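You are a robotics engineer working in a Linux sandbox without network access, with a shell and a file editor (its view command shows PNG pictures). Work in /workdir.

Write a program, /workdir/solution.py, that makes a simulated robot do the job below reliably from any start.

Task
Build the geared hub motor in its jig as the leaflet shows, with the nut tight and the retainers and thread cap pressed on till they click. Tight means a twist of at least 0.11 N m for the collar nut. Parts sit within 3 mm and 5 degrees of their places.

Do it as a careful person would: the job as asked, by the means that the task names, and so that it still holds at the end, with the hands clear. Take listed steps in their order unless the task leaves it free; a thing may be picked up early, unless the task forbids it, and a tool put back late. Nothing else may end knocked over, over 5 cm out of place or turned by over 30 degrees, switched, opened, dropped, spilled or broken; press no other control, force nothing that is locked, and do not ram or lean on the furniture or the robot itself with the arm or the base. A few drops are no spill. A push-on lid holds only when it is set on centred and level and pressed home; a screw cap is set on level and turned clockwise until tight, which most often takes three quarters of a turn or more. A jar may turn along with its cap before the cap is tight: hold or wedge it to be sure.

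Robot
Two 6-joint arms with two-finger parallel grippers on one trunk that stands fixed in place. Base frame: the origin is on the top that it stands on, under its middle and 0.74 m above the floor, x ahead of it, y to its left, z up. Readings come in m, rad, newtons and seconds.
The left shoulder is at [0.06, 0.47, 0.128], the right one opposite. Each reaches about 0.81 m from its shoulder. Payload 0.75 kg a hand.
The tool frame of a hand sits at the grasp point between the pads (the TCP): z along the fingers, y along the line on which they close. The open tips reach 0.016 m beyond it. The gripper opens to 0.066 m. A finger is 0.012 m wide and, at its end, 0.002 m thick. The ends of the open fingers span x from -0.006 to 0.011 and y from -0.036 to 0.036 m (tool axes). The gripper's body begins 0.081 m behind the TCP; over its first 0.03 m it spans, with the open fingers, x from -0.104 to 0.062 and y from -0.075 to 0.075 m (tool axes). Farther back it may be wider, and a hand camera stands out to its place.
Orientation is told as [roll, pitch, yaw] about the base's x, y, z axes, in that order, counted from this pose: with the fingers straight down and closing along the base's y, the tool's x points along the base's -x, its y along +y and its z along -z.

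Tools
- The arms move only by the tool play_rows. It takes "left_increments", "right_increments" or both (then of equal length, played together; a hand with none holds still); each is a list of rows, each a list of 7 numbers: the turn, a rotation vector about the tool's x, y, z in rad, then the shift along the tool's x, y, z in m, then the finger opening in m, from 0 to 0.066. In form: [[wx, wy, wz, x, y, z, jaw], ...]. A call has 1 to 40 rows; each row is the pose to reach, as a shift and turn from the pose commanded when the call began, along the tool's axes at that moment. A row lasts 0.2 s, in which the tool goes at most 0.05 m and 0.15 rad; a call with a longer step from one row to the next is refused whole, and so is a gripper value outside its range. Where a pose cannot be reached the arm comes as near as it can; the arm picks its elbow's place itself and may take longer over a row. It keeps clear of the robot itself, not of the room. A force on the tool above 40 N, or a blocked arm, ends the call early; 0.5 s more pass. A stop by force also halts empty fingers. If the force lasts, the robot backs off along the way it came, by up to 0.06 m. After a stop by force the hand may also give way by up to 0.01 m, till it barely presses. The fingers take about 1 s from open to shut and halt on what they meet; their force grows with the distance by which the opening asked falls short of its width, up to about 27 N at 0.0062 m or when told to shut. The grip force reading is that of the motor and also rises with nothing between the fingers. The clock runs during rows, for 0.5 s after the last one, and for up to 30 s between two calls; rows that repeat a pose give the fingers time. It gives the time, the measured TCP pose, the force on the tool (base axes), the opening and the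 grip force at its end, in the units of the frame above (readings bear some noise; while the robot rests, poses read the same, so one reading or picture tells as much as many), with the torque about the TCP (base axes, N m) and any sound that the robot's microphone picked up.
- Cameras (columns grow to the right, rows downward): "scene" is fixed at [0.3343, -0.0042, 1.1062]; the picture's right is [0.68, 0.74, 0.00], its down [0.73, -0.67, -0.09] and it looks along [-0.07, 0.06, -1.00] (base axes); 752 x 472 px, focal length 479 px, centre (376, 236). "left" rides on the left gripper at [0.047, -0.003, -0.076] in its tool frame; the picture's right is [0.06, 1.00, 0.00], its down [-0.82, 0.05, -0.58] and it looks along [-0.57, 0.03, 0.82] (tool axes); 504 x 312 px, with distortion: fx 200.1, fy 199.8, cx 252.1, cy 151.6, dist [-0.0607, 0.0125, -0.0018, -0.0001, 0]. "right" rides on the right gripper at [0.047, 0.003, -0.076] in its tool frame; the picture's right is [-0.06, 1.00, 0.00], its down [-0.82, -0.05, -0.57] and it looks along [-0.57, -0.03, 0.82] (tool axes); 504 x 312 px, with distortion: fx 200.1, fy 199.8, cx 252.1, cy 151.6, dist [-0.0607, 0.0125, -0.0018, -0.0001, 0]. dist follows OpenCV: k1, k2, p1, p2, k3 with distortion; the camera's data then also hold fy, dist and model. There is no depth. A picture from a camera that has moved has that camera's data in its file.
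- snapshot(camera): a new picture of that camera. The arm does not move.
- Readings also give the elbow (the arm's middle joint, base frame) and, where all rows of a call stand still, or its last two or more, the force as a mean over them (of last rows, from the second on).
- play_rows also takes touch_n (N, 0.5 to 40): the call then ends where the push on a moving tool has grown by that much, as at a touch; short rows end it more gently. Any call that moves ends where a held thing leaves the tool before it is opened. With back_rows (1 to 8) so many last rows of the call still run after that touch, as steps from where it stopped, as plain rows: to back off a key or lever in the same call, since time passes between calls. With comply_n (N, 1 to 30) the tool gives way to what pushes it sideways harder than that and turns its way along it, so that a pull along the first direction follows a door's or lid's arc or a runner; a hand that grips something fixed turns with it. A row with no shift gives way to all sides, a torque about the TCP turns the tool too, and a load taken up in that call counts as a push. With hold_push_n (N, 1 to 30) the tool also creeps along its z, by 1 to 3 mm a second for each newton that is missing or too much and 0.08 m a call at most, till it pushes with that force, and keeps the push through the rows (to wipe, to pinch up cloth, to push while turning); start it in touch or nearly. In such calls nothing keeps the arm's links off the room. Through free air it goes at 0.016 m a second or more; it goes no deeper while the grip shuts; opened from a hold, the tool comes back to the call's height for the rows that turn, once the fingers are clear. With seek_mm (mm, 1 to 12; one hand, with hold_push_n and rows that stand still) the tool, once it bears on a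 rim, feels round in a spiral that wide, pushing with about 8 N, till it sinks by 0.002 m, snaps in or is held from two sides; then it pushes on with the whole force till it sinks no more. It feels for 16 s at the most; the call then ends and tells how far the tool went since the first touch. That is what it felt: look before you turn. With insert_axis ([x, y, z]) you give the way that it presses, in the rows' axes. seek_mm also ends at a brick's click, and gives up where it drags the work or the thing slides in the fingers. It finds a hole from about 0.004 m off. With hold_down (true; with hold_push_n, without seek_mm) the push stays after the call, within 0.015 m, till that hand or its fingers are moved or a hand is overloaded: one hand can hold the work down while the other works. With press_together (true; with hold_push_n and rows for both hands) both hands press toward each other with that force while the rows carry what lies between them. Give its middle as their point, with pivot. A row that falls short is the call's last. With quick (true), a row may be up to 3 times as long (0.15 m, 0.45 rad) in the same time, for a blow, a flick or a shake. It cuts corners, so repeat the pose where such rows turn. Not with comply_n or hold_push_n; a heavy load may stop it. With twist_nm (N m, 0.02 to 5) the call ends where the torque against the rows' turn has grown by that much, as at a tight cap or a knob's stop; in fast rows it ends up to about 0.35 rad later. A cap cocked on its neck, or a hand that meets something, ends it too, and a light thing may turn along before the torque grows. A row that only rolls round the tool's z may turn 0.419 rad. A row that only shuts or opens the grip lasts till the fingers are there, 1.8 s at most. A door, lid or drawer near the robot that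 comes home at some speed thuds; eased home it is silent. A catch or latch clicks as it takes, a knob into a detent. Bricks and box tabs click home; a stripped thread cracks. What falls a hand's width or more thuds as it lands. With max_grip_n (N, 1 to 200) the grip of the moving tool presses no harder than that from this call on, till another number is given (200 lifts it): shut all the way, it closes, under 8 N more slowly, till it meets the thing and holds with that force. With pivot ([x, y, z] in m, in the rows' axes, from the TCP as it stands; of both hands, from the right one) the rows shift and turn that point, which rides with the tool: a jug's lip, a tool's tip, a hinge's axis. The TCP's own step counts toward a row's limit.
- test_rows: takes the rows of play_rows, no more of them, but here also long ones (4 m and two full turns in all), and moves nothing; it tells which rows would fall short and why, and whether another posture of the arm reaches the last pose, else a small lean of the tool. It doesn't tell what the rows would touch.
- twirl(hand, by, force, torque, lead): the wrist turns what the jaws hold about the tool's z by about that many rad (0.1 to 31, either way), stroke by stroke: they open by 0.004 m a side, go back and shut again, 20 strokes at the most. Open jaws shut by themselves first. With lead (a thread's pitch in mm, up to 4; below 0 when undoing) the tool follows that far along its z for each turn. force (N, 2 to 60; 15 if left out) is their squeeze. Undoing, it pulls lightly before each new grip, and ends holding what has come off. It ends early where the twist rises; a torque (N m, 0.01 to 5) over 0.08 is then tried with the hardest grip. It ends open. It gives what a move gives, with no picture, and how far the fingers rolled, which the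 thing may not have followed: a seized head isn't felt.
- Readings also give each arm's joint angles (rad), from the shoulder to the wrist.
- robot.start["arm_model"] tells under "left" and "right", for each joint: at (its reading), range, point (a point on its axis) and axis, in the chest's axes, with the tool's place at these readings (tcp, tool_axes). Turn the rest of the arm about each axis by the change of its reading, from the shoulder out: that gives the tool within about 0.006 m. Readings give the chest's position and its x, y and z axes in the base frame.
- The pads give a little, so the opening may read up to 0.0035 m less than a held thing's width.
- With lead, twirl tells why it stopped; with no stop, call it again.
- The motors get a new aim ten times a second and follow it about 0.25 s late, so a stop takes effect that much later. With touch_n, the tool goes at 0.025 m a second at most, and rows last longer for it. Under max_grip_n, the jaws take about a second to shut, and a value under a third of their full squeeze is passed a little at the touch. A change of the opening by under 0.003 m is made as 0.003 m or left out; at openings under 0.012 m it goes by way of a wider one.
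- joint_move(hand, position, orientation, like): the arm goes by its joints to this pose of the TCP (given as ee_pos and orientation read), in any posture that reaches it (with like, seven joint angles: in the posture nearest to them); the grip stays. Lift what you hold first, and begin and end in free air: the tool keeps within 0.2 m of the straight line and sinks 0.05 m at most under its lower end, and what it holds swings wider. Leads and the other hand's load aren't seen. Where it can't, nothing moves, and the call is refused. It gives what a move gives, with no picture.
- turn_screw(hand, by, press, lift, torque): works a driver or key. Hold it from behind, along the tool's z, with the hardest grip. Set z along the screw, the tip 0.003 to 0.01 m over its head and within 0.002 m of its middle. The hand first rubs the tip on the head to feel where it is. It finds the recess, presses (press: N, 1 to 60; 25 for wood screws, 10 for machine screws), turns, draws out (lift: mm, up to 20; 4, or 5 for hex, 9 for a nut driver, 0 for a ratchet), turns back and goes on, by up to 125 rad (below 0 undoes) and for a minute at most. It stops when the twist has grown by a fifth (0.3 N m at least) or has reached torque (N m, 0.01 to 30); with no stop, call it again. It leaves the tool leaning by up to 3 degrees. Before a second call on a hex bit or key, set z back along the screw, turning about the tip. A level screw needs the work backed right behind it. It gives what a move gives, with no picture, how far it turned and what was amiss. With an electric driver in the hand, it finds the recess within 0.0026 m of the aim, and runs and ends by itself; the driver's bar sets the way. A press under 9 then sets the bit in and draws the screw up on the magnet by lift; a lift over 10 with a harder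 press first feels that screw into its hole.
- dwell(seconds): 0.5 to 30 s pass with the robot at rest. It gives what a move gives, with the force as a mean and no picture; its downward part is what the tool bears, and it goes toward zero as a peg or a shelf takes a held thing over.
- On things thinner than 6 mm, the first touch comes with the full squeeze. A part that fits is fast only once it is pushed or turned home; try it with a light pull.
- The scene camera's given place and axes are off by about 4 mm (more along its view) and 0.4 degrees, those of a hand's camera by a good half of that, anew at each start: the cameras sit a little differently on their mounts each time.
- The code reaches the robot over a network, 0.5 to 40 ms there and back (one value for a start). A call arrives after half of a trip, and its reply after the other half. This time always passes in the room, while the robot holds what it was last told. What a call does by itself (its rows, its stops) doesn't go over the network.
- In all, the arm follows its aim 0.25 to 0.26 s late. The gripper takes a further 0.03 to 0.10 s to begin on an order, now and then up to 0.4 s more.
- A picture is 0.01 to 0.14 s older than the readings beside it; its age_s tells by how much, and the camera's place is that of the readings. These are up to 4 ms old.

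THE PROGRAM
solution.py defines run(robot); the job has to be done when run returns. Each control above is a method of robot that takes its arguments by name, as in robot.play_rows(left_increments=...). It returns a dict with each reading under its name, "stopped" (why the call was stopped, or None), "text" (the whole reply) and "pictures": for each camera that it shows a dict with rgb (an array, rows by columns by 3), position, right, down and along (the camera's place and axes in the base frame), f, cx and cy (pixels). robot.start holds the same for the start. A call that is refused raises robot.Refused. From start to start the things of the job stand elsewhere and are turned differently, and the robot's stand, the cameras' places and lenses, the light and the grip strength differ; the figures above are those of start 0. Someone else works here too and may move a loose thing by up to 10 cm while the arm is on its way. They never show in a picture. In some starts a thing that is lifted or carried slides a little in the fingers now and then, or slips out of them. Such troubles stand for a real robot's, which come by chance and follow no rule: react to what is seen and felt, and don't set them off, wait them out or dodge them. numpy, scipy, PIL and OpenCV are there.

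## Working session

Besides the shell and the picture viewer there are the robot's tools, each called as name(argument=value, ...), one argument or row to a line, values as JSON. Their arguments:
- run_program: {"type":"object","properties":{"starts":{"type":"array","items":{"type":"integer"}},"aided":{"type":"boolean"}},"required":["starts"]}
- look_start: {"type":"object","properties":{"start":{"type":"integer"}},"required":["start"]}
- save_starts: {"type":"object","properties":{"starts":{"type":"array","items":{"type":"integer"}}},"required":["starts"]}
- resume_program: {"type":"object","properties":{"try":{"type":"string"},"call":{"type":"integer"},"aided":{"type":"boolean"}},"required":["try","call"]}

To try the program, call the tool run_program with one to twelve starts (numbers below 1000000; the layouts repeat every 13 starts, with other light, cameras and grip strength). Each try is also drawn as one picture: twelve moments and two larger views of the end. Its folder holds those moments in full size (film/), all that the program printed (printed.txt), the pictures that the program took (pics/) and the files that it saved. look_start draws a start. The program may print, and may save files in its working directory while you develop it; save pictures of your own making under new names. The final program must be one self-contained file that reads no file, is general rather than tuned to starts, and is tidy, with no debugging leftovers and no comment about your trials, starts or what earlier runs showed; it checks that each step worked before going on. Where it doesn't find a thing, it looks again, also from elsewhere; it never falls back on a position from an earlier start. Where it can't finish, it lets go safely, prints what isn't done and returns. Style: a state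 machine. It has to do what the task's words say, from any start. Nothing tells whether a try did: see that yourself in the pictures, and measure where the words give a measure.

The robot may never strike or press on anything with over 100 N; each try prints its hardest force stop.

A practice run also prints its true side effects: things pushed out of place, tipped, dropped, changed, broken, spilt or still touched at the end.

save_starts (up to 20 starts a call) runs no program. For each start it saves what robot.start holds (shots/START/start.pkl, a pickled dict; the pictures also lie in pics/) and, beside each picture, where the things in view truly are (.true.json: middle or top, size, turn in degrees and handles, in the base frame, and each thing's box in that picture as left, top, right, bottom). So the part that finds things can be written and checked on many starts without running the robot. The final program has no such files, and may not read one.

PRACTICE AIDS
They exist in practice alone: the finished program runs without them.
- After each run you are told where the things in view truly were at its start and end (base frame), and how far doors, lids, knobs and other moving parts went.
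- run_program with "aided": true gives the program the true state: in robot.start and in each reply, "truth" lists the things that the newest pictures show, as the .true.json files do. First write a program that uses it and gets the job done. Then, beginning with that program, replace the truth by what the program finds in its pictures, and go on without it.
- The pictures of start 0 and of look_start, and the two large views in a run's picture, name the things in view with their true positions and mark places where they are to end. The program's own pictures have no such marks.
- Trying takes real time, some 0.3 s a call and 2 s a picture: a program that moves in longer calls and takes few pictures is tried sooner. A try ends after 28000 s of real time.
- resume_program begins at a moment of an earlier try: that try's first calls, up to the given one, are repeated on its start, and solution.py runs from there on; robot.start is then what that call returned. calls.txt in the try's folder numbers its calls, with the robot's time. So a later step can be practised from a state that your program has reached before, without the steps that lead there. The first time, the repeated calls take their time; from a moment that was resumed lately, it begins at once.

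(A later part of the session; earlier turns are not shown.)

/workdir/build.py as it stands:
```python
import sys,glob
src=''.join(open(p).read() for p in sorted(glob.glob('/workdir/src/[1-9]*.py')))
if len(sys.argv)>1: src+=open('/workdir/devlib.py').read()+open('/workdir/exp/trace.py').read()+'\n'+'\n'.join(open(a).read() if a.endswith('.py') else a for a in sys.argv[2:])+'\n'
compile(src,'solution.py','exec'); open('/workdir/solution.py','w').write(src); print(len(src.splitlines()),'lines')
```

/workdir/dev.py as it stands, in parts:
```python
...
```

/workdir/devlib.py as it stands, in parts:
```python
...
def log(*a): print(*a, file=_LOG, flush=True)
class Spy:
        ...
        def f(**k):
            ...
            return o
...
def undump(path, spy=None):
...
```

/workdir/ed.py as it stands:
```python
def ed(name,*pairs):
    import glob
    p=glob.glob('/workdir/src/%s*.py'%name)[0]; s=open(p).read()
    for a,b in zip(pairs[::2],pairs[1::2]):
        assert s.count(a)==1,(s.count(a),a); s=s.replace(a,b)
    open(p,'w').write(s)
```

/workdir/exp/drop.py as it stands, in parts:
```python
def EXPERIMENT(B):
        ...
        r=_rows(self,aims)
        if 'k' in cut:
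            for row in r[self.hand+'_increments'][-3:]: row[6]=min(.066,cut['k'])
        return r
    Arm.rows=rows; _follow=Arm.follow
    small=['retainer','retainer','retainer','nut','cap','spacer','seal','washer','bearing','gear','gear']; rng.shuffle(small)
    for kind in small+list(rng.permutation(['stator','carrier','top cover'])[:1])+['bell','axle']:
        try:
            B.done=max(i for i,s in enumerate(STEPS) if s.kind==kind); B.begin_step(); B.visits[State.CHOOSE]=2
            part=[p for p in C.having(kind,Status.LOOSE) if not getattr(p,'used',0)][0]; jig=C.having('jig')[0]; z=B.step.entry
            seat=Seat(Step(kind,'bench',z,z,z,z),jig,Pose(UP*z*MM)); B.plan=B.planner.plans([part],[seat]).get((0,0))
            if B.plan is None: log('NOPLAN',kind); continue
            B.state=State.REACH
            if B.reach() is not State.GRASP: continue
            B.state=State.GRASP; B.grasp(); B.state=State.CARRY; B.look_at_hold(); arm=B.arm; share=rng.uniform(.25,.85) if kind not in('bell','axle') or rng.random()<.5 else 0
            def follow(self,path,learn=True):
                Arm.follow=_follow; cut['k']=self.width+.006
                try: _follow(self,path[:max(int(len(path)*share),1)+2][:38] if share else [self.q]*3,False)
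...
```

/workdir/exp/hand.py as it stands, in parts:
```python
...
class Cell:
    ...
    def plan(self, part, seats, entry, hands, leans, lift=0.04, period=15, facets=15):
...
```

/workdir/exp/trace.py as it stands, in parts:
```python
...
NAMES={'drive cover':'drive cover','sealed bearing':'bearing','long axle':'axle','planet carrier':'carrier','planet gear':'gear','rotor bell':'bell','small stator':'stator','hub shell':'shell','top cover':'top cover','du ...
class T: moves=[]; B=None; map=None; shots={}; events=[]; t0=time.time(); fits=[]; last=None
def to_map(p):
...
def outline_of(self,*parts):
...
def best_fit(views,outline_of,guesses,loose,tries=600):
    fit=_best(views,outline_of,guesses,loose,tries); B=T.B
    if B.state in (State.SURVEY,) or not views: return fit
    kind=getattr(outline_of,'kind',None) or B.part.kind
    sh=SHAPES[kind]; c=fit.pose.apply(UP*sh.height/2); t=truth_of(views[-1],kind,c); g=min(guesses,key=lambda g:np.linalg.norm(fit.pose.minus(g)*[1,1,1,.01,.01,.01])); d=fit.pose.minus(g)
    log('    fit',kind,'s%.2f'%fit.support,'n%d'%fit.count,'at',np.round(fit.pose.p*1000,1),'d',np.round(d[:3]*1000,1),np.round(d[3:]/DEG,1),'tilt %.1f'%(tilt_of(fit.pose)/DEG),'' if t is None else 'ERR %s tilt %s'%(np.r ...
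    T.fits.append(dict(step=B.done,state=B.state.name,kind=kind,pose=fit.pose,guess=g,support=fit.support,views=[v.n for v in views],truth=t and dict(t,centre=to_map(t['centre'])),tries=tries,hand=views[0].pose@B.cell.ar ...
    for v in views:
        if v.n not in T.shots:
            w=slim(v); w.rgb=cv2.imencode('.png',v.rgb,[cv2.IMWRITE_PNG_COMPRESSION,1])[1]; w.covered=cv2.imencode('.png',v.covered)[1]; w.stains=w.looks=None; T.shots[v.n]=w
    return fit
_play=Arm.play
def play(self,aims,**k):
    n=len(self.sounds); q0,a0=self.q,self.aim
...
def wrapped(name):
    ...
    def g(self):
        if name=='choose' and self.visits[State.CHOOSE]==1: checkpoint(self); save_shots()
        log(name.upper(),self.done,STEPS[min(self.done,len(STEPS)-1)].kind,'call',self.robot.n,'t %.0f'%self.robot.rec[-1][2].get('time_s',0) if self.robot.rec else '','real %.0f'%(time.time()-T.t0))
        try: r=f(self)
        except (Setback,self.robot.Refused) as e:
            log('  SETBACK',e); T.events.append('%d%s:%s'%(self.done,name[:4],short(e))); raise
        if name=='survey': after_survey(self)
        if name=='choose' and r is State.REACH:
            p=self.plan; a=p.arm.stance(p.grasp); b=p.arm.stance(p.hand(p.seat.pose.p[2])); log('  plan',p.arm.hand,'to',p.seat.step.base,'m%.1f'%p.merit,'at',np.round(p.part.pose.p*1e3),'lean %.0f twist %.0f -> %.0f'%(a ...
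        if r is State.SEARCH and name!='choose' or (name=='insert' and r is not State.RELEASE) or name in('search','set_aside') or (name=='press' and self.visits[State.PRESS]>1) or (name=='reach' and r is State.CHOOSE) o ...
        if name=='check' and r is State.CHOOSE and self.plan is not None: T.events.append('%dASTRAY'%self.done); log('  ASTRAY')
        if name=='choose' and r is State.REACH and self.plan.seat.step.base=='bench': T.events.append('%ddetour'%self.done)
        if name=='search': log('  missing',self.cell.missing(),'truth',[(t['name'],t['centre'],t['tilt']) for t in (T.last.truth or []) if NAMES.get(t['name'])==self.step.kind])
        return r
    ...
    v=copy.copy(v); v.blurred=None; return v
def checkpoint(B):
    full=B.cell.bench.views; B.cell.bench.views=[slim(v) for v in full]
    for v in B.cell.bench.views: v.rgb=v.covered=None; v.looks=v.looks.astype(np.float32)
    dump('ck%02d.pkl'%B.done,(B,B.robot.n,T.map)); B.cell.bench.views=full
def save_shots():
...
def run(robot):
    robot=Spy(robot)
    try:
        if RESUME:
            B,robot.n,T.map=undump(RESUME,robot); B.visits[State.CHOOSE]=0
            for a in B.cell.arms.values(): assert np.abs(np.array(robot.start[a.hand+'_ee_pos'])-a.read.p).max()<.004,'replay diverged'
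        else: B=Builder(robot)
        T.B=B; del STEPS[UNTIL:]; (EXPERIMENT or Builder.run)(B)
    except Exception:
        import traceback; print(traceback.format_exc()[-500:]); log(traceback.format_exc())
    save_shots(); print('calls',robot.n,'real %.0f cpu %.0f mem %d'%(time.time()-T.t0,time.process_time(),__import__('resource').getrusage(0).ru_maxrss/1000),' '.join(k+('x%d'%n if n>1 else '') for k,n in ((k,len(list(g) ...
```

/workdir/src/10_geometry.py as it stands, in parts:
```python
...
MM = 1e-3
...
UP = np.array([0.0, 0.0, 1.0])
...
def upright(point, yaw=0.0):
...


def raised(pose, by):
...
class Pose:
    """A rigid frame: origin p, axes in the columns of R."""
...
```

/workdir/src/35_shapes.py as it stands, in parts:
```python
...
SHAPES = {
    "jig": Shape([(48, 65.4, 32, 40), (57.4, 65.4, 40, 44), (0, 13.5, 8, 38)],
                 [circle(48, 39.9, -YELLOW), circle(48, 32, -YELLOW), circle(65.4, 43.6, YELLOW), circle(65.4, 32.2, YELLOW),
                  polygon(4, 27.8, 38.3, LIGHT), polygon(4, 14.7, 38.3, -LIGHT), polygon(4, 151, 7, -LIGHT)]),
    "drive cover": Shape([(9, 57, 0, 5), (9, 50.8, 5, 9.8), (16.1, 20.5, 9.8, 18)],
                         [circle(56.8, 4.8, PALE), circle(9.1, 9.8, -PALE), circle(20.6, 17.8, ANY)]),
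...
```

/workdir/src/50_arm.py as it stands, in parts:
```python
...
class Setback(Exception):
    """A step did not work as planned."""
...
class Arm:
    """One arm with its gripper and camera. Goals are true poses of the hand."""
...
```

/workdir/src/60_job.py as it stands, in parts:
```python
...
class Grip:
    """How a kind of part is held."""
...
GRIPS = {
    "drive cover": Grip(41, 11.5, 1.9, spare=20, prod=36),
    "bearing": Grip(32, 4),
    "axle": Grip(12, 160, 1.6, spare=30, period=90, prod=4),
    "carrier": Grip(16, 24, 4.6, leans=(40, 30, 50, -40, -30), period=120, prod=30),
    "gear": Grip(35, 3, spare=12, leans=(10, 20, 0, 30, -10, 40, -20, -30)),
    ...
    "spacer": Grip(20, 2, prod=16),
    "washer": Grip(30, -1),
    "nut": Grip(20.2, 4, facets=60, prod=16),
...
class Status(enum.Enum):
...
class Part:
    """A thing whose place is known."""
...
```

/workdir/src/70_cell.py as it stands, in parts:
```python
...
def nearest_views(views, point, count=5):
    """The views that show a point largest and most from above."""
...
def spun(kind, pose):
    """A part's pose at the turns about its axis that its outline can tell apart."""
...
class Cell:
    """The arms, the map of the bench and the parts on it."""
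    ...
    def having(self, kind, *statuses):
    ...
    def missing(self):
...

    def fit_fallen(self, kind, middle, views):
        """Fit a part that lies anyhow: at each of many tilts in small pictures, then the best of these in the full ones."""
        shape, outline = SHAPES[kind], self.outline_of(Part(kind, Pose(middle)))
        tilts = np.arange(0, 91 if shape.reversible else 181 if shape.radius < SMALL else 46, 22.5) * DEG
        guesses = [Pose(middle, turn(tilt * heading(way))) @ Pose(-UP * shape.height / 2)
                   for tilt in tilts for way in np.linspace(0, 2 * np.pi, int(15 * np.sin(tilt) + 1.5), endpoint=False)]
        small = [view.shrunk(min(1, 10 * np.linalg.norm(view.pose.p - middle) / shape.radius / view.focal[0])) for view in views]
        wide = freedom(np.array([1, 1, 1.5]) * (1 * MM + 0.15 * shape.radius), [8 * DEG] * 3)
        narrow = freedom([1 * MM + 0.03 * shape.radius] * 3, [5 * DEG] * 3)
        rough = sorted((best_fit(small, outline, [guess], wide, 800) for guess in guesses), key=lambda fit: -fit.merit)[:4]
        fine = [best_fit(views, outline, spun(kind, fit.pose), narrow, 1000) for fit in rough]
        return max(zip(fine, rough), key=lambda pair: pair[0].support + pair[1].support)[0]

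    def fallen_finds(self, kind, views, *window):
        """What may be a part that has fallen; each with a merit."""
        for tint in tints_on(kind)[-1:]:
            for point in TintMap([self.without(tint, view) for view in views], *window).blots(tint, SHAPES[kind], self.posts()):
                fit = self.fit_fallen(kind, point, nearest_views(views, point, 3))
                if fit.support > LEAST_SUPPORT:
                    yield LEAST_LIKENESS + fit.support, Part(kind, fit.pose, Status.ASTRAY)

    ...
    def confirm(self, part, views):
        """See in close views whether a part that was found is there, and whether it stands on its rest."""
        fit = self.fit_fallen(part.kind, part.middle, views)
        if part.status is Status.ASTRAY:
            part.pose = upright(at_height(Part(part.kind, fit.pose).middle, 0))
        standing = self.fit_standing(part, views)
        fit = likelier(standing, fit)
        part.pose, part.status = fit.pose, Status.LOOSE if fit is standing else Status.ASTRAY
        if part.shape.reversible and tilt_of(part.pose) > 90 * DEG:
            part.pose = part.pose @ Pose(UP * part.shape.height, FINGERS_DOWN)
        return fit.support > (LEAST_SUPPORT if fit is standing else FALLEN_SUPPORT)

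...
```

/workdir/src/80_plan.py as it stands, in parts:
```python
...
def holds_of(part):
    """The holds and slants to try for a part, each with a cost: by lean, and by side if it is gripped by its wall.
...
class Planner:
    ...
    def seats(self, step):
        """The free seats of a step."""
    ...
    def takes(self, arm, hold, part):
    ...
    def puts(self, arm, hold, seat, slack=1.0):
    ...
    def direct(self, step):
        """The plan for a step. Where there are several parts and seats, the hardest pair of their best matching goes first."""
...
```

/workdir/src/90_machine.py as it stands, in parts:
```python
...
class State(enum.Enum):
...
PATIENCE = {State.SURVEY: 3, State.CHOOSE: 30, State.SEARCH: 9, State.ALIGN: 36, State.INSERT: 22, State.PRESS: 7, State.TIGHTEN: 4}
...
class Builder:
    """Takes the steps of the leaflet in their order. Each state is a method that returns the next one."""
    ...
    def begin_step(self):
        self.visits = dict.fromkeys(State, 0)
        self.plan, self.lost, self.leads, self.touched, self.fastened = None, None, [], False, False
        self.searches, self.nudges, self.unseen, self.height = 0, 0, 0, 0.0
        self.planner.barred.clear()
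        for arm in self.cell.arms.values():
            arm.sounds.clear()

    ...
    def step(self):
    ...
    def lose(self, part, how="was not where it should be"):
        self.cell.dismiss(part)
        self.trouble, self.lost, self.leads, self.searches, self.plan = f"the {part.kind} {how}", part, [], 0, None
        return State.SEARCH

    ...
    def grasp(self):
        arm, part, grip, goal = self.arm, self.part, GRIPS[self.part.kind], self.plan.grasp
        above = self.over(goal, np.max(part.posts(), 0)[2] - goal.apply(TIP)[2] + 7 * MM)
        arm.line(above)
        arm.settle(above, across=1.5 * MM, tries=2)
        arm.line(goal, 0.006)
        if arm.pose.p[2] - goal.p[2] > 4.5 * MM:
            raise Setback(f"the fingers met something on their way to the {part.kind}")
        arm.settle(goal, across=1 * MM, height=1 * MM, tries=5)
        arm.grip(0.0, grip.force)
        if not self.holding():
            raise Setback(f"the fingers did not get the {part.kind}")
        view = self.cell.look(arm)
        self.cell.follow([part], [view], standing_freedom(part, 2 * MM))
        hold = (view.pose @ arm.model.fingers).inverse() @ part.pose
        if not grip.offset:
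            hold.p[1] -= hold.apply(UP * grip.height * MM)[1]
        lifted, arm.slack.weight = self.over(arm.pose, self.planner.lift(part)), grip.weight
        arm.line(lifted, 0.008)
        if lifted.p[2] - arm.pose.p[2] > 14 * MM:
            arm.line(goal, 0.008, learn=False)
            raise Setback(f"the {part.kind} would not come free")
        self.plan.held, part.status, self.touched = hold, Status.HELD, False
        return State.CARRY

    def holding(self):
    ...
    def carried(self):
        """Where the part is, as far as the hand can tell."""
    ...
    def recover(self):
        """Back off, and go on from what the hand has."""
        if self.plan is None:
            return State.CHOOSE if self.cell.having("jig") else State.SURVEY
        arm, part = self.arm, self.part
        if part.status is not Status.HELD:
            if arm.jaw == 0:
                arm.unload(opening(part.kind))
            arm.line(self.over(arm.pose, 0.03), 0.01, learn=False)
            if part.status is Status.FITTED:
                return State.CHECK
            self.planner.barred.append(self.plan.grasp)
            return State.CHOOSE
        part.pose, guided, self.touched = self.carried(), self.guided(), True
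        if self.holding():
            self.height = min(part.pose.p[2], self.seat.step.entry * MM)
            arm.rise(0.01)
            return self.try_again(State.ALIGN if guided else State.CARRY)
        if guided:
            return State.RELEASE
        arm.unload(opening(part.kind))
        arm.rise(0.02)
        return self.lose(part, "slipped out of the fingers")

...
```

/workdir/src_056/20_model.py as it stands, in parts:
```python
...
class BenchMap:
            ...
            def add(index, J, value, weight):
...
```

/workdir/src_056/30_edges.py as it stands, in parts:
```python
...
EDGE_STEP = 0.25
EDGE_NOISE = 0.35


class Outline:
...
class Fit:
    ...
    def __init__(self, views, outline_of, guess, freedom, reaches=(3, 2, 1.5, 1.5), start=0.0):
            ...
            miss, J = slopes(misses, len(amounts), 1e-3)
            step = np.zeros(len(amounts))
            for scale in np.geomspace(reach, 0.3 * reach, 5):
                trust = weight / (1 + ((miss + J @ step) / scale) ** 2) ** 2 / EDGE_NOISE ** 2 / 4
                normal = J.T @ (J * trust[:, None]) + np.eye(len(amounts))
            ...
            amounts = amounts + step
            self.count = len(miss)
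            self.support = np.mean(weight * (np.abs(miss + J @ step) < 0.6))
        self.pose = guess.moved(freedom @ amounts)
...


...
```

```bash
cd /workdir && python - <<'E'
from ed import ed
ed('30',"self.support = np.mean(weight * (np.abs(miss + J @ step) < 0.6))","self.support = weight @ (np.abs(miss + J @ step) < 0.6) / max(len(miss), FEWEST_POINTS)",
"EDGE_NOISE = 0.35\n","EDGE_NOISE = 0.35\nFEWEST_POINTS = 36\n")
s=open('exp/trace.py').read()
s=s.replace("if B.state in (State.SURVEY,) or not views: return fit","if B.state in (State.SURVEY,State.SEARCH) or not views or T.quiet: return fit\n    return noted(fit,views,outline_of,guesses,tries)\ndef noted(fit,views,outline_of,guesses,tries):\n    B=T.B")
s=s.replace("class T: moves=[];","class T: quiet=False; moves=[];")
s=s.replace("_play=Arm.play\n","""_ff=Cell.fit_fallen
def fit_fallen(self,kind,middle,views):
    T.quiet=True
    try: fit=_ff(self,kind,middle,views)
    finally: T.quiet=False
    return noted(fit,views,self.outline_of(Part(kind,fit.pose)),[Pose(middle)],0)
Cell.fit_fallen=fit_fallen
_play=Arm.play
""")
s=s.replace("or name in('search','set_aside')","or name in('search','set_aside','inspect')")
s=s.replace("if name=='search': log('  missing',self.cell.missing(),","if name in('search','inspect'): log('  missing',self.cell.missing(),'leads',[(p.status.name[0],np.round(p.middle*1e3)) for p in self.leads],")
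s=s.replace("B.visits[State.CHOOSE]=0\n","B.begin_step()\n")
open('exp/trace.py','w').write(s)
E
cat > exp/slip.py <<'E'
KINDS={'gear':.3,'retainer':.3,'bearing':.5,'seal':.6,'spacer':.6,'washer':.6,'nut':.6,'cap':.6}
def EXPERIMENT(B):
    rng=np.random.default_rng(int(abs(B.robot.start['left_ee_pos'][1])*1e4)+SEED); _rows=Arm.rows; _follow=Arm.follow; cut={}; had=set()
    def rows(self,aims):
        r=_rows(self,aims)
        if 'k' in cut:
            for row in r[self.hand+'_increments'][-3:]: row[6]=min(.066,cut['k'])
        return r
    def follow(self,path,learn=True):
        if B.state is State.CARRY and B.done not in had and len(path)>5:
            had.add(B.done)
            if rng.random()<KINDS.get(B.step.kind,0):
                share=rng.uniform(0,.9); cut['k']=self.width+.006; T.events.append('%dDROP'%B.done)
                try: _follow(self,(path[:max(int(len(path)*share),1)]+[path[int(len(path)*share)]]*2)[:38],False)
                finally: cut.clear()
                log('  DROP',B.step.kind,'%.2f'%share,np.round(B.carried().p*1e3))
                raise Setback('dropped')
        _follow(self,path,learn)
    Arm.rows=rows; Arm.follow=follow; _give=Builder.give_up
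    def give_up(self):
        if self.step.kind in ('retainer','gear','seal','washer','spacer') and not self.cell.having(self.step.kind,Status.HELD):
            log('  LOST',self.step.kind,self.trouble); T.events.append('%dLOST'%self.done)
            for p in self.cell.having(self.step.kind,Status.ASTRAY)[:1]: self.cell.parts.remove(p)
            if self.step.kind not in self.cell.missing(): self.cell.parts.remove(self.cell.having(self.step.kind,Status.LOOSE)[-1])
            self.cell.parts.append(Part(self.step.kind,self.planner.seats(self.step)[0].pose,Status.FITTED))
            if self.step.kind in('seal','washer','spacer'): return _give(self)
            self.done+=1; self.begin_step(); return State.CHOOSE
        return _give(self)
    Builder.give_up=give_up; PATIENCE[State.SEARCH]=5
    B.run()
SEED=0
E
python build.py dev "RESUME='/workdir/runs/056_start54/ck17.pkl'"
```

```text
2641 lines
```

resume_program(
  try="056_start54",
  call=842,
  aided=true,
)

```text
start 54: the program ran to its end; ended at 2166 s after 194 calls; force stops 0; side effects: none; picture: runs/060_start54/film.png
truly, at the start (base frame, m): drive cover middle [0.313, -0.159, 0.009], turned 92.0 degrees; sealed bearing middle [0.052, -0.112, 0.005], turned 92.0 degrees; long axle middle [0.065, -0.285, 0.101], turned 90.0 degrees; planet carrier middle [0.306, -0.351, 0.019], turned 68.0 degrees; planet gear middle [0.155, -0.133, 0.006], turned 78.0 degrees; planet gear middle [0.195, -0.232, 0.006], turned 115.0 degrees; planet gear middle [0.199, -0.331, 0.006], turned 76.0 degrees; rotor bell middle [0.065, -0.2, 0.034], turned 90.0 degrees; small stator middle [0.336, 0.155, 0.019], turned 105.0 degrees; hub shell middle [0.018, 0.166, 0.046], turned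 110.0 degrees; top cover middle [0.293, 0.292, 0.008], turned 92.0 degrees; sealed bearing middle [0.235, 0.128, 0.005], turned 56.0 degrees; dust seal middle [0.173, 0.242, 0.005], turned 102.0 degrees; thick washer middle [0.2, 0.375, 0.016], turned 90.0 degrees; gear retainer middle [0.345, -0.019, 0.005], turned 102.0 degrees; gear retainer middle [0.306, -0.066, 0.005], turned 112.0 degrees
truly, at the end (base frame, m): drive cover middle [0.17, -0.01, 0.049], turned 122.0 degrees; long axle middle [0.17, -0.01, 0.105], turned 91.0 degrees; hub shell middle [0.17, -0.011, 0.091], turned 135.0 degrees; top cover middle [0.17, -0.01, 0.141], turned 47.0 degrees; dust seal middle [0.17, -0.01, 0.155], turned 87.0 degrees; brass spacer middle [0.17, -0.01, 0.166], turned 136.0 degrees; thick washer middle [0.23, 0.32, 0.002], turned -56.0 degrees; collar nut middle [0.111, 0.354, 0.007], turned 114.0 degrees; thread cap middle [0.19, 0.423, 0.007], turned 127.0 degrees
Stopped: the washer lies where no arm can take it. Not fitted: washer, nut, cap.
calls 1036 real 2795 cpu 437 mem 330 17carr:SLIP 17reco 17sear 17insp 17detour 17gras:did_not_get_the_washer 17detour 17carr:SLIP 17reco 17sear 17insp 17sear 17insp 17sear 17insp 17sear 17insp 17sear 17inspx2 17detour 17reac 17sear 17inspx3 17sear 17insp 17sear 17insp
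```

```bash
cd /workdir; grep -v '^      \|    look' runs/060_start54/log.txt | cut -c1-230 | head -70
```

```text
CHOOSE 17 washer call 842  real 1886
  plan left to axle m4.3 at [202. 374.  14.] lean -0 twist 4 -> 2
REACH 17 washer call 842  real 1887
    fit washer s0.96 n96 at [201.4 374.5  14. ] d [-0.1  0.   0. ] [0. 0. 0.] tilt 0.0 ERR [ 0.2 -0.1  0. ] tilt 0
GRASP 17 washer call 845 t 0 real 1891
    fit washer s0.67 n80 at [201.9 374.9  14. ] d [0.4 0.5 0. ] [0. 0. 0.] tilt 0.0 ERR [0.6 0.4 0. ] tilt 0
CARRY 17 washer call 850 t 1486 real 1898
    fit washer s0.71 n80 at [201.1 374.8  53.3] d [-0.2  0.1  0.1] [-1.3 -2.4 -0. ] tilt 2.6 ERR [-0.2  0.4  0.3] tilt 0
    fit washer s0.68 n82 at [202.6 373.9  50.4] d [ 1.3 -0.8  1.2] [-2.2 -4.1  0. ] tilt 4.4 ERR [ 1.2 -0.5 -2.6] tilt 0
  SETBACK the left arm was stopped: stopped in row 29 (left hand): the held thing left the tool; the commanded pose is now the measured one
RECOVER 17 washer call 852 t 1494 real 1910
SEARCH 17 washer call 854 t 1497 real 1911
    fit washer s0.85 n288 at [196.7  17.3 139.2] d [ 0.4 -0.9 -6.8] [-2.   0.5  0.2] tilt 2.0 ERR [-0.2 -0.   0.2] tilt 0
    fit washer s0.34 n317 at [  52.7 -166.5   23.5] d [ 3.4 -0.2 13.5] [ 19.8 -36.4   8.4] tilt 41.4 ERR [-145.3 -184.6 -116. ] tilt 0
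    fit washer s0.32 n192 at [  83.3 -176.1   13. ] d [-2.1 -9.8  3. ] [ 2.5 32.5 -1.7] tilt 32.6 ERR [-112.6 -193.6 -126.3] tilt 0
    fit washer s0.41 n432 at [  49.8 -146.9    6.2] d [ -1.    2.9 -15.8] [52.4  0.6  0.3] tilt 52.4 ERR [-147.1 -165.8 -133.5] tilt 0
  missing ['washer'] leads [('A', array([197.,  17., 141.])), ('A', array([  50., -148.,    7.])), ('A', array([  52., -167.,   25.]))] truth [('thick washer', [0.195, 0.018, 0.141], 0)]
CHOOSE 17 washer call 860 t 0 real 1945
INSPECT 17 washer call 860 t 0 real 1945
    fit washer s0.85 n163 at [197.4  17.4 137.8] d [ 0.7  0.  -3.3] [ 0.2 -6.1  0.4] tilt 6.1 ERR [ 0.3 -0.  -1.2] tilt 0
    fit washer s0.00 n0 at [197.2  17.4   0. ] d [0. 0. 0.] [0. 0. 0.] tilt 0.0 ERR [   0.3   -0.  -139. ] tilt 0
  missing [] leads [('A', array([  50., -148.,    7.])), ('A', array([  52., -167.,   25.]))] truth [('thick washer', [0.195, 0.018, 0.141], 0)]
CHOOSE 17 washer call 866 t 0 real 1975
  plan left to bench m3.5 at [197.  17. 138.] lean -0 twist -47 -> 4
REACH 17 washer call 866 t 0 real 1976
    fit washer s0.77 n96 at [197.3  17.3 139.7] d [-0.2 -0.1  1.8] [-0.9  2.6  0. ] tilt 3.5 ERR [ 0.2 -0.1  0.7] tilt 0
GRASP 17 washer call 869 t 0 real 1985
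  SETBACK the fingers did not get the washer
RECOVER 17 washer call 874 t 1558 real 1989
CHOOSE 17 washer call 876 t 1561 real 1991
  plan left to bench m4.2 at [197.  17. 140.] lean -0 twist 104 -> 4
REACH 17 washer call 876 t 1561 real 1992
    fit washer s0.94 n96 at [197.2  16.9 139.8] d [-0.  -0.4  0.1] [ 0.2  0.9 -0. ] tilt 2.6 ERR [ 0.2 -0.5  0.8] tilt 0
GRASP 17 washer call 879 t 0 real 1998
    fit washer s0.98 n82 at [197.2  17.2 139.4] d [ 0.   0.3 -0.4] [0.2 0.9 0. ] tilt 1.8 ERR [ 0.2 -0.2  0.4] tilt 0
CARRY 17 washer call 884 t 1577 real 2015
    fit washer s1.00 n82 at [197.3  17.3 179. ] d [ 0.1 -0.1 -0.1] [0.1 0.1 0. ] tilt 1.7 ERR [ 0.2 -0.1 -0. ] tilt 0
    fit washer s0.94 n83 at [198.6  18.1 176.2] d [1.5 0.7 1.1] [ 2.5 -4.1  0.1] tilt 6.1 ERR [ 1.5  0.7 -2.8] tilt 0
ALIGN 17 washer call 886 t 1585 real 2027
    fit washer s0.66 n82 at [200.7 372.1  43.9] d [-0.1  0.2  0.1] [-0.2 -0.9 -0. ] tilt 0.7 ERR [ 0.4  0.6 -0.1] tilt 2
    fit washer s0.62 n82 at [202.3 371.2  40.7] d [ 1.5 -0.8  0.9] [-1.8 -3.7 -0. ] tilt 3.8 ERR [ 1.9 -0.3 -3.3] tilt 2
INSERT 17 washer call 892 t 1589 real 2034
RELEASE 17 washer call 897 t 1596 real 2044
REVIEW 17 washer call 900 t 1600 real 2049
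    fit axle s0.57 n113 at [172.3 -10.2  12. ] d [0. 0. 0.] [ 0. -0. -0.] tilt 0.3 ERR [ 0.6  0.1 -0. ] tilt 0
CHOOSE 17 washer call 904 t 0 real 2057
  plan left to axle m4.3 at [202. 374.  14.] lean 10 twist 4 -> 2
REACH 17 washer call 904 t 0 real 2058
    fit washer s0.88 n96 at [201.7 373.6  14. ] d [ 0.2 -0.5  0. ] [0. 0. 0.] tilt 0.0 ERR [0.5 0.1 0. ] tilt 0
GRASP 17 washer call 907 t 0 real 2062
    fit washer s0.88 n80 at [200.9 373.8  14. ] d [-0.9  0.2  0. ] [0. 0. 0.] tilt 0.0 ERR [0.6 0.3 0. ] tilt 0
CARRY 17 washer call 914 t 1622 real 2069
    fit washer s0.94 n80 at [200.8 374.3  53.1] d [-0.   0.1 -0.1] [-0.1 -0.5  0. ] tilt 0.1 ERR [ 0.6 -0.2  0.1] tilt 0
    fit washer s0.93 n81 at [202.4 373.4  50.8] d [ 1.5 -0.8  1.6] [-1.6 -2.7  0. ] tilt 2.8 ERR [ 2.1 -1.  -2.2] tilt 0
  SETBACK the left arm was stopped: stopped in row 11 (left hand): the held thing left the tool; the commanded pose is now the measured one
RECOVER 17 washer call 916 t 1625 real 2074
SEARCH 17 washer call 918 t 1628 real 2075
    fit washer s0.97 n288 at [231.9 319.7  -0.1] d [-0.2  0.7 -6.1] [-0.3 -1.  -0. ] tilt 1.1 ERR [ 0.5  0.1 -0.1] tilt 0
    fit washer s0.43 n166 at [204.8 371.6  41.6] d [ 5.7 -2.9  3.6] [-2.  63.3 -3.1] tilt 63.3 ERR [-24.8  52.   40.5] tilt 0
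    fit washer s0.50 n157 at [176.1 378.2  13.8] d [-8.  -3.8 -8.2] [   1.2 -109.4    2.4] tilt 109.4 ERR [-57.1  58.5  11.1] tilt 0
    fit washer s0.47 n123 at [217.6 386.4  16.2] d [ 6.5 -0.1  6.2] [-1.4 63.4 -3.4] tilt 63.4 ERR [-12.   66.8  15.1] tilt 0
  missing ['washer'] leads [('L', array([232., 320.,   2.])), ('A', array([232., 320.,   2.])), ('L', array([202., 374.,  16.]))] truth [('thick washer', [0.23, 0.32, 0.002], 0)]
CHOOSE 17 washer call 924 t 0 real 2097
INSPECT 17 washer call 924 t 0 real 2097
    fit washer s1.00 n72 at [232.8 319.4  -2.2] d [ 1.  -0.3 -4.2] [-1.4 -8.1  0.4] tilt 8.3 ERR [ 1.1 -0.1 -2.2] tilt 0
    fit washer s0.78 n288 at [231.7 319.8   0. ] d [-0.1  0.   0. ] [0. 0. 0.] tilt 0.0 ERR [0.3 0.2 0. ] tilt 0
  missing [] leads [('A', array([232., 320.,   2.])), ('L', array([202., 374.,  16.]))] truth [('thick washer', [0.23, 0.32, 0.002], 0)]
CHOOSE 17 washer call 930 t 0 real 2118
SEARCH 17 washer call 930 t 0 real 2129
    fit washer s0.93 n288 at [231.8 319.5  -0.4] d [ 0.6  0.1 -6.4] [-0.6 -0.6  0. ] tilt 0.8 ERR [ 0.4 -0.  -0.4] tilt 0
```

```bash
cd /workdir && grep -v '^      \|    look\|    fit' runs/060_start54/log.txt | cut -c1-200 | sed -n 58,95p; cat > t74.py <<'E'
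from dev import *
class R: pass
B,n,m=undump('runs/056_start54/ck17.pkl',R()); B.begin_step(); C=B.cell; P=B.planner
w=C.having('washer')[0]; w.pose=upright([.2317,.3198,0],0)
for arm in C.arms.values():
  for hold,slant,cost in holds_of(w):
    print(arm.hand,cost,np.max(P.takes(arm,hold,w)),np.max(P.puts(arm,hold,P.seats(B.step)[0])))
print(P.direct(B.step))
E
python t74.py
```

```text
CHOOSE 17 washer call 966 t 0 real 2349
SEARCH 17 washer call 966 t 0 real 2374
  missing ['washer'] leads [('L', array([202., 374.,  16.])), ('A', array([220., 387.,  17.])), ('A', array([197., 372.,  32.]))] truth [('thick washer', [0.23, 0.32, 0.002], 0)]
CHOOSE 17 washer call 972 t 0 real 2424
INSPECT 17 washer call 972 t 0 real 2424
  missing ['washer'] leads [('A', array([220., 387.,  17.])), ('A', array([197., 372.,  32.]))] truth [('thick washer', [0.23, 0.32, 0.002], 0)]
CHOOSE 17 washer call 978 t 0 real 2450
INSPECT 17 washer call 978 t 0 real 2450
  missing [] leads [('A', array([197., 372.,  32.]))] truth [('thick washer', [0.23, 0.32, 0.002], 0)]
CHOOSE 17 washer call 984 t 0 real 2466
  plan left to bench m3.1 at [221. 383.   9.] lean -38 twist 19 -> -154
REACH 17 washer call 984 t 0 real 2467
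SEARCH 17 washer call 986 t 0 real 2474
  missing ['washer'] leads [('L', array([201., 375.,  16.])), ('A', array([202., 396.,  -0.])), ('L', array([232., 320.,   2.]))] truth [('thick washer', [0.23, 0.32, 0.002], 0)]
CHOOSE 17 washer call 992 t 0 real 2508
INSPECT 17 washer call 992 t 0 real 2508
  missing ['washer'] leads [('A', array([202., 396.,  -0.])), ('L', array([232., 320.,   2.]))] truth [('thick washer', [0.23, 0.32, 0.002], 0)]
CHOOSE 17 washer call 998 t 0 real 2534
INSPECT 17 washer call 998 t 0 real 2534
  missing ['washer'] leads [('L', array([232., 320.,   2.]))] truth [('thick washer', [0.23, 0.32, 0.002], 0)]
CHOOSE 17 washer call 1004 t 0 real 2549
INSPECT 17 washer call 1004 t 0 real 2549
  missing [] leads [] truth [('thick washer', [0.23, 0.32, 0.002], 0)]
CHOOSE 17 washer call 1010 t 0 real 2564
SEARCH 17 washer call 1010 t 0 real 2575
  missing ['washer'] leads [('A', array([184., 363.,  -3.])), ('L', array([232., 320.,   2.])), ('A', array([232., 320.,   2.]))] truth [('thick washer', [0.23, 0.32, 0.002], 0)]
CHOOSE 17 washer call 1016 t 0 real 2615
INSPECT 17 washer call 1016 t 0 real 2615
  missing [] leads [('L', array([232., 320.,   2.])), ('A', array([232., 320.,   2.]))] truth [('thick washer', [0.23, 0.32, 0.002], 0)]
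CHOOSE 17 washer call 1022 t 0 real 2644
SEARCH 17 washer call 1022 t 0 real 2670
  missing ['washer'] leads [('A', array([177., 387.,  19.])), ('A', array([219., 388.,  19.])), ('A', array([195., 373.,  31.]))] truth [('thick washer', [0.23, 0.32, 0.002], 0)]
CHOOSE 17 washer call 1028 t 0 real 2720
INSPECT 17 washer call 1028 t 0 real 2720
  missing [] leads [('A', array([219., 388.,  19.])), ('A', array([195., 373.,  31.]))] truth [('thick washer', [0.23, 0.32, 0.002], 0)]
CHOOSE 17 washer call 1034 t 0 real 2747
left 0.0 1.988162545358623 2.6134681817448717
left 0.15 1.914170938706081 2.793665080931035
left 0.15 1.9868965404872478 2.5786652776089833
left 0.3 1.749960793580533 2.79091074074539
left 0.3 1.9860925243118517 2.541882805070105
left 0.44999999999999996 1.673013200340875 2.7867035221228593
left 0.44999999999999996 1.985478881979655 2.5078369284228845
left 0.6 1.6619471001454262 2.680340991497971
left 0.6 1.5655117330086 2.485795217314769
right 0.0 -inf 2.792769703758666
right 0.15 -inf 2.7932208729762635
right 0.15 -inf 2.638674345998951
right 0.3 -inf 2.793674225066915
right 0.3 -inf 2.573203257153844
right 0.44999999999999996 -inf 2.794254017224957
right 0.44999999999999996 -inf 2.5216754276581703
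right 0.6 -inf 2.6944782943524235
right 0.6 -inf 2.485786046030834
Plan(merit=np.float64(3.3686517634896713), arm=<dev.Arm object at 0x7f597fe963c0>, part=<dev.Part object at 0x7f597feb0e50>, hold=<dev.Pose object at 0x7f597fd7f5f0>, slant=<dev.Pose object at 0x7f597fd7fef0>, seat=Seat(step=Step(kind='washer', base='axle', entry=198, let_go=174, started=192, seat=172, fastening=<Fastening.NONE: 1>), base=<dev.Part object at 0x7f597fe8a470>, place=<dev.Pose object at 0x7f597fd1d790>), spin=np.float64(-2.0943951023931953))
```

```bash
cd /workdir && python - <<'E'
from ed import ed
ed('70','''    def fit_fallen(self, kind, middle, views):''','''    def fit_fallen(self, part, views):''',
'''        shape, outline = SHAPES[kind], self.outline_of(Part(kind, Pose(middle)))
''','''        shape, middle, outline = part.shape, part.middle, self.outline_of(part)
''',
"spun(kind, fit.pose), narrow","spun(part.kind, fit.pose), narrow",
'''                fit = self.fit_fallen(kind, point, nearest_views(views, point, 3))
''','''                fit = self.fit_fallen(Part(kind, Pose(point - UP * SHAPES[kind].height / 2)), nearest_views(views, point, 3))
''',
"fit = self.fit_fallen(part.kind, part.middle, views)","fit = self.fit_fallen(part, views)")
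ed('60','"washer": Grip(30, -1)','"washer": Grip(30, -3.5)')
ed('90','self.searches, self.nudges, self.unseen, self.height = 0, 0, 0, 0.0','self.searches, self.misses, self.nudges, self.unseen, self.height = 0, 0, 0, 0, 0.0',
'''        self.trouble, self.lost, self.leads, self.searches, self.plan = f"the {part.kind} {how}", part, [], 0, None
''','''        self.trouble, self.lost, self.plan = f"the {part.kind} {how}", part, None
        self.leads, self.searches, self.misses = [], 0, 0
''',
'''        arm, part, grip, goal = self.arm, self.part, GRIPS[self.part.kind], self.plan.grasp
''','''        """Take the part, a little deeper after each miss, and lift it."""
        arm, part, grip = self.arm, self.part, GRIPS[self.part.kind]
        goal = raised(self.plan.grasp, -0.7 * MM * self.misses)
''',
'''        if not self.holding():
            raise Setback(f"the fingers did not get the {part.kind}")
        view''','''        if not self.holding():
            self.misses += 1
            raise Setback(f"the fingers did not get the {part.kind}")
        view''',
'''            self.planner.barred.append(self.plan.grasp)
            return State.CHOOSE
''','''            self.planner.barred.append(self.plan.grasp)
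            return State.CHOOSE if self.misses < 3 else self.lose(part)
''')
s=open('exp/trace.py').read()
s=s.replace("""def fit_fallen(self,kind,middle,views):
    T.quiet=True
    try: fit=_ff(self,kind,middle,views)""","""def fit_fallen(self,part,views):
    T.quiet=True
    try: fit=_ff(self,part,views)""").replace("self.outline_of(Part(kind,fit.pose)),[Pose(middle)],0)","self.outline_of(part),[part.pose],0)")
s=s.replace("        try: r=f(self)\n","        if name=='search' and self.visits[State.SEARCH]<3: checkpoint(self,'s%d'%self.visits[State.SEARCH])\n        try: r=f(self)\n")
s=s.replace("def checkpoint(B):","def checkpoint(B,tag=''):").replace("'ck%02d.pkl'%B.done,","'ck%02d%s.pkl'%(B.done,tag),")
s=s.replace("itertools.groupby(T.events)))[-300:])","itertools.groupby(T.events)))[-250:]); log('EVENTS',*T.events)")
open('exp/trace.py','w').write(s)
E
grep -n "ERR\|^GRASP\|^      8[67]" runs/060_start54/log.txt | sed -n 12,26p | cut -c1-150; python build.py dev exp/slip.py; cp -r src src_061
```

```text
43:    fit washer s0.77 n96 at [197.3  17.3 139.7] d [-0.2 -0.1  1.8] [-0.9  2.6  0. ] tilt 3.5 ERR [ 0.2 -0.1  0.7] tilt 0
44:GRASP 17 washer call 869 t 0 real 1985
45:      870 tip [  0.6  -1.3 152. ] F [ 0.2 -0.7  1.7] T 0.02 w 44.0 
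46:      871 tip [  0.5  -1.  141.4] F [ 1.  -2.5  0.6] T 0.01 w 44.0 
47:      872 tip [  0.2  -0.  139.9] F [ 2.5 -2.9  1.4] T -0.01 w 44.0 
48:      873 tip [  0.2   0.2 141.9] F [-1.2  4.1 -1.3] T 0.02 w 44.0 
49:      874 tip [ -0.8  -1.  143.2] F [0.  0.5 0.1] T 0.04 w 0.0 
52:      875 tip [ -0.7  -1.2 143.2] F [-0.8  3.4 -1. ] T -0.04 w 44.2 
53:      876 tip [ -0.4  -2.1 170.7] F [-1.4  3.9 -2.7] T -0.02 w 44.2 
58:    fit washer s0.94 n96 at [197.2  16.9 139.8] d [-0.  -0.4  0.1] [ 0.2  0.9 -0. ] tilt 2.6 ERR [ 0.2 -0.5  0.8] tilt 0
59:GRASP 17 washer call 879 t 0 real 1998
64:    fit washer s0.98 n82 at [197.2  17.2 139.4] d [ 0.   0.3 -0.4] [0.2 0.9 0. ] tilt 1.8 ERR [ 0.2 -0.2  0.4] tilt 0
68:    fit washer s1.00 n82 at [197.3  17.3 179. ] d [ 0.1 -0.1 -0.1] [0.1 0.1 0. ] tilt 1.7 ERR [ 0.2 -0.1 -0. ] tilt 0
69:    fit washer s0.94 n83 at [198.6  18.1 176.2] d [1.5 0.7 1.1] [ 2.5 -4.1  0.1] tilt 6.1 ERR [ 1.5  0.7 -2.8] tilt 0
72:    fit washer s0.66 n82 at [200.7 372.1  43.9] d [-0.1  0.2  0.1] [-0.2 -0.9 -0. ] tilt 0.7 ERR [ 0.4  0.6 -0.1] tilt 2
2677 lines
```

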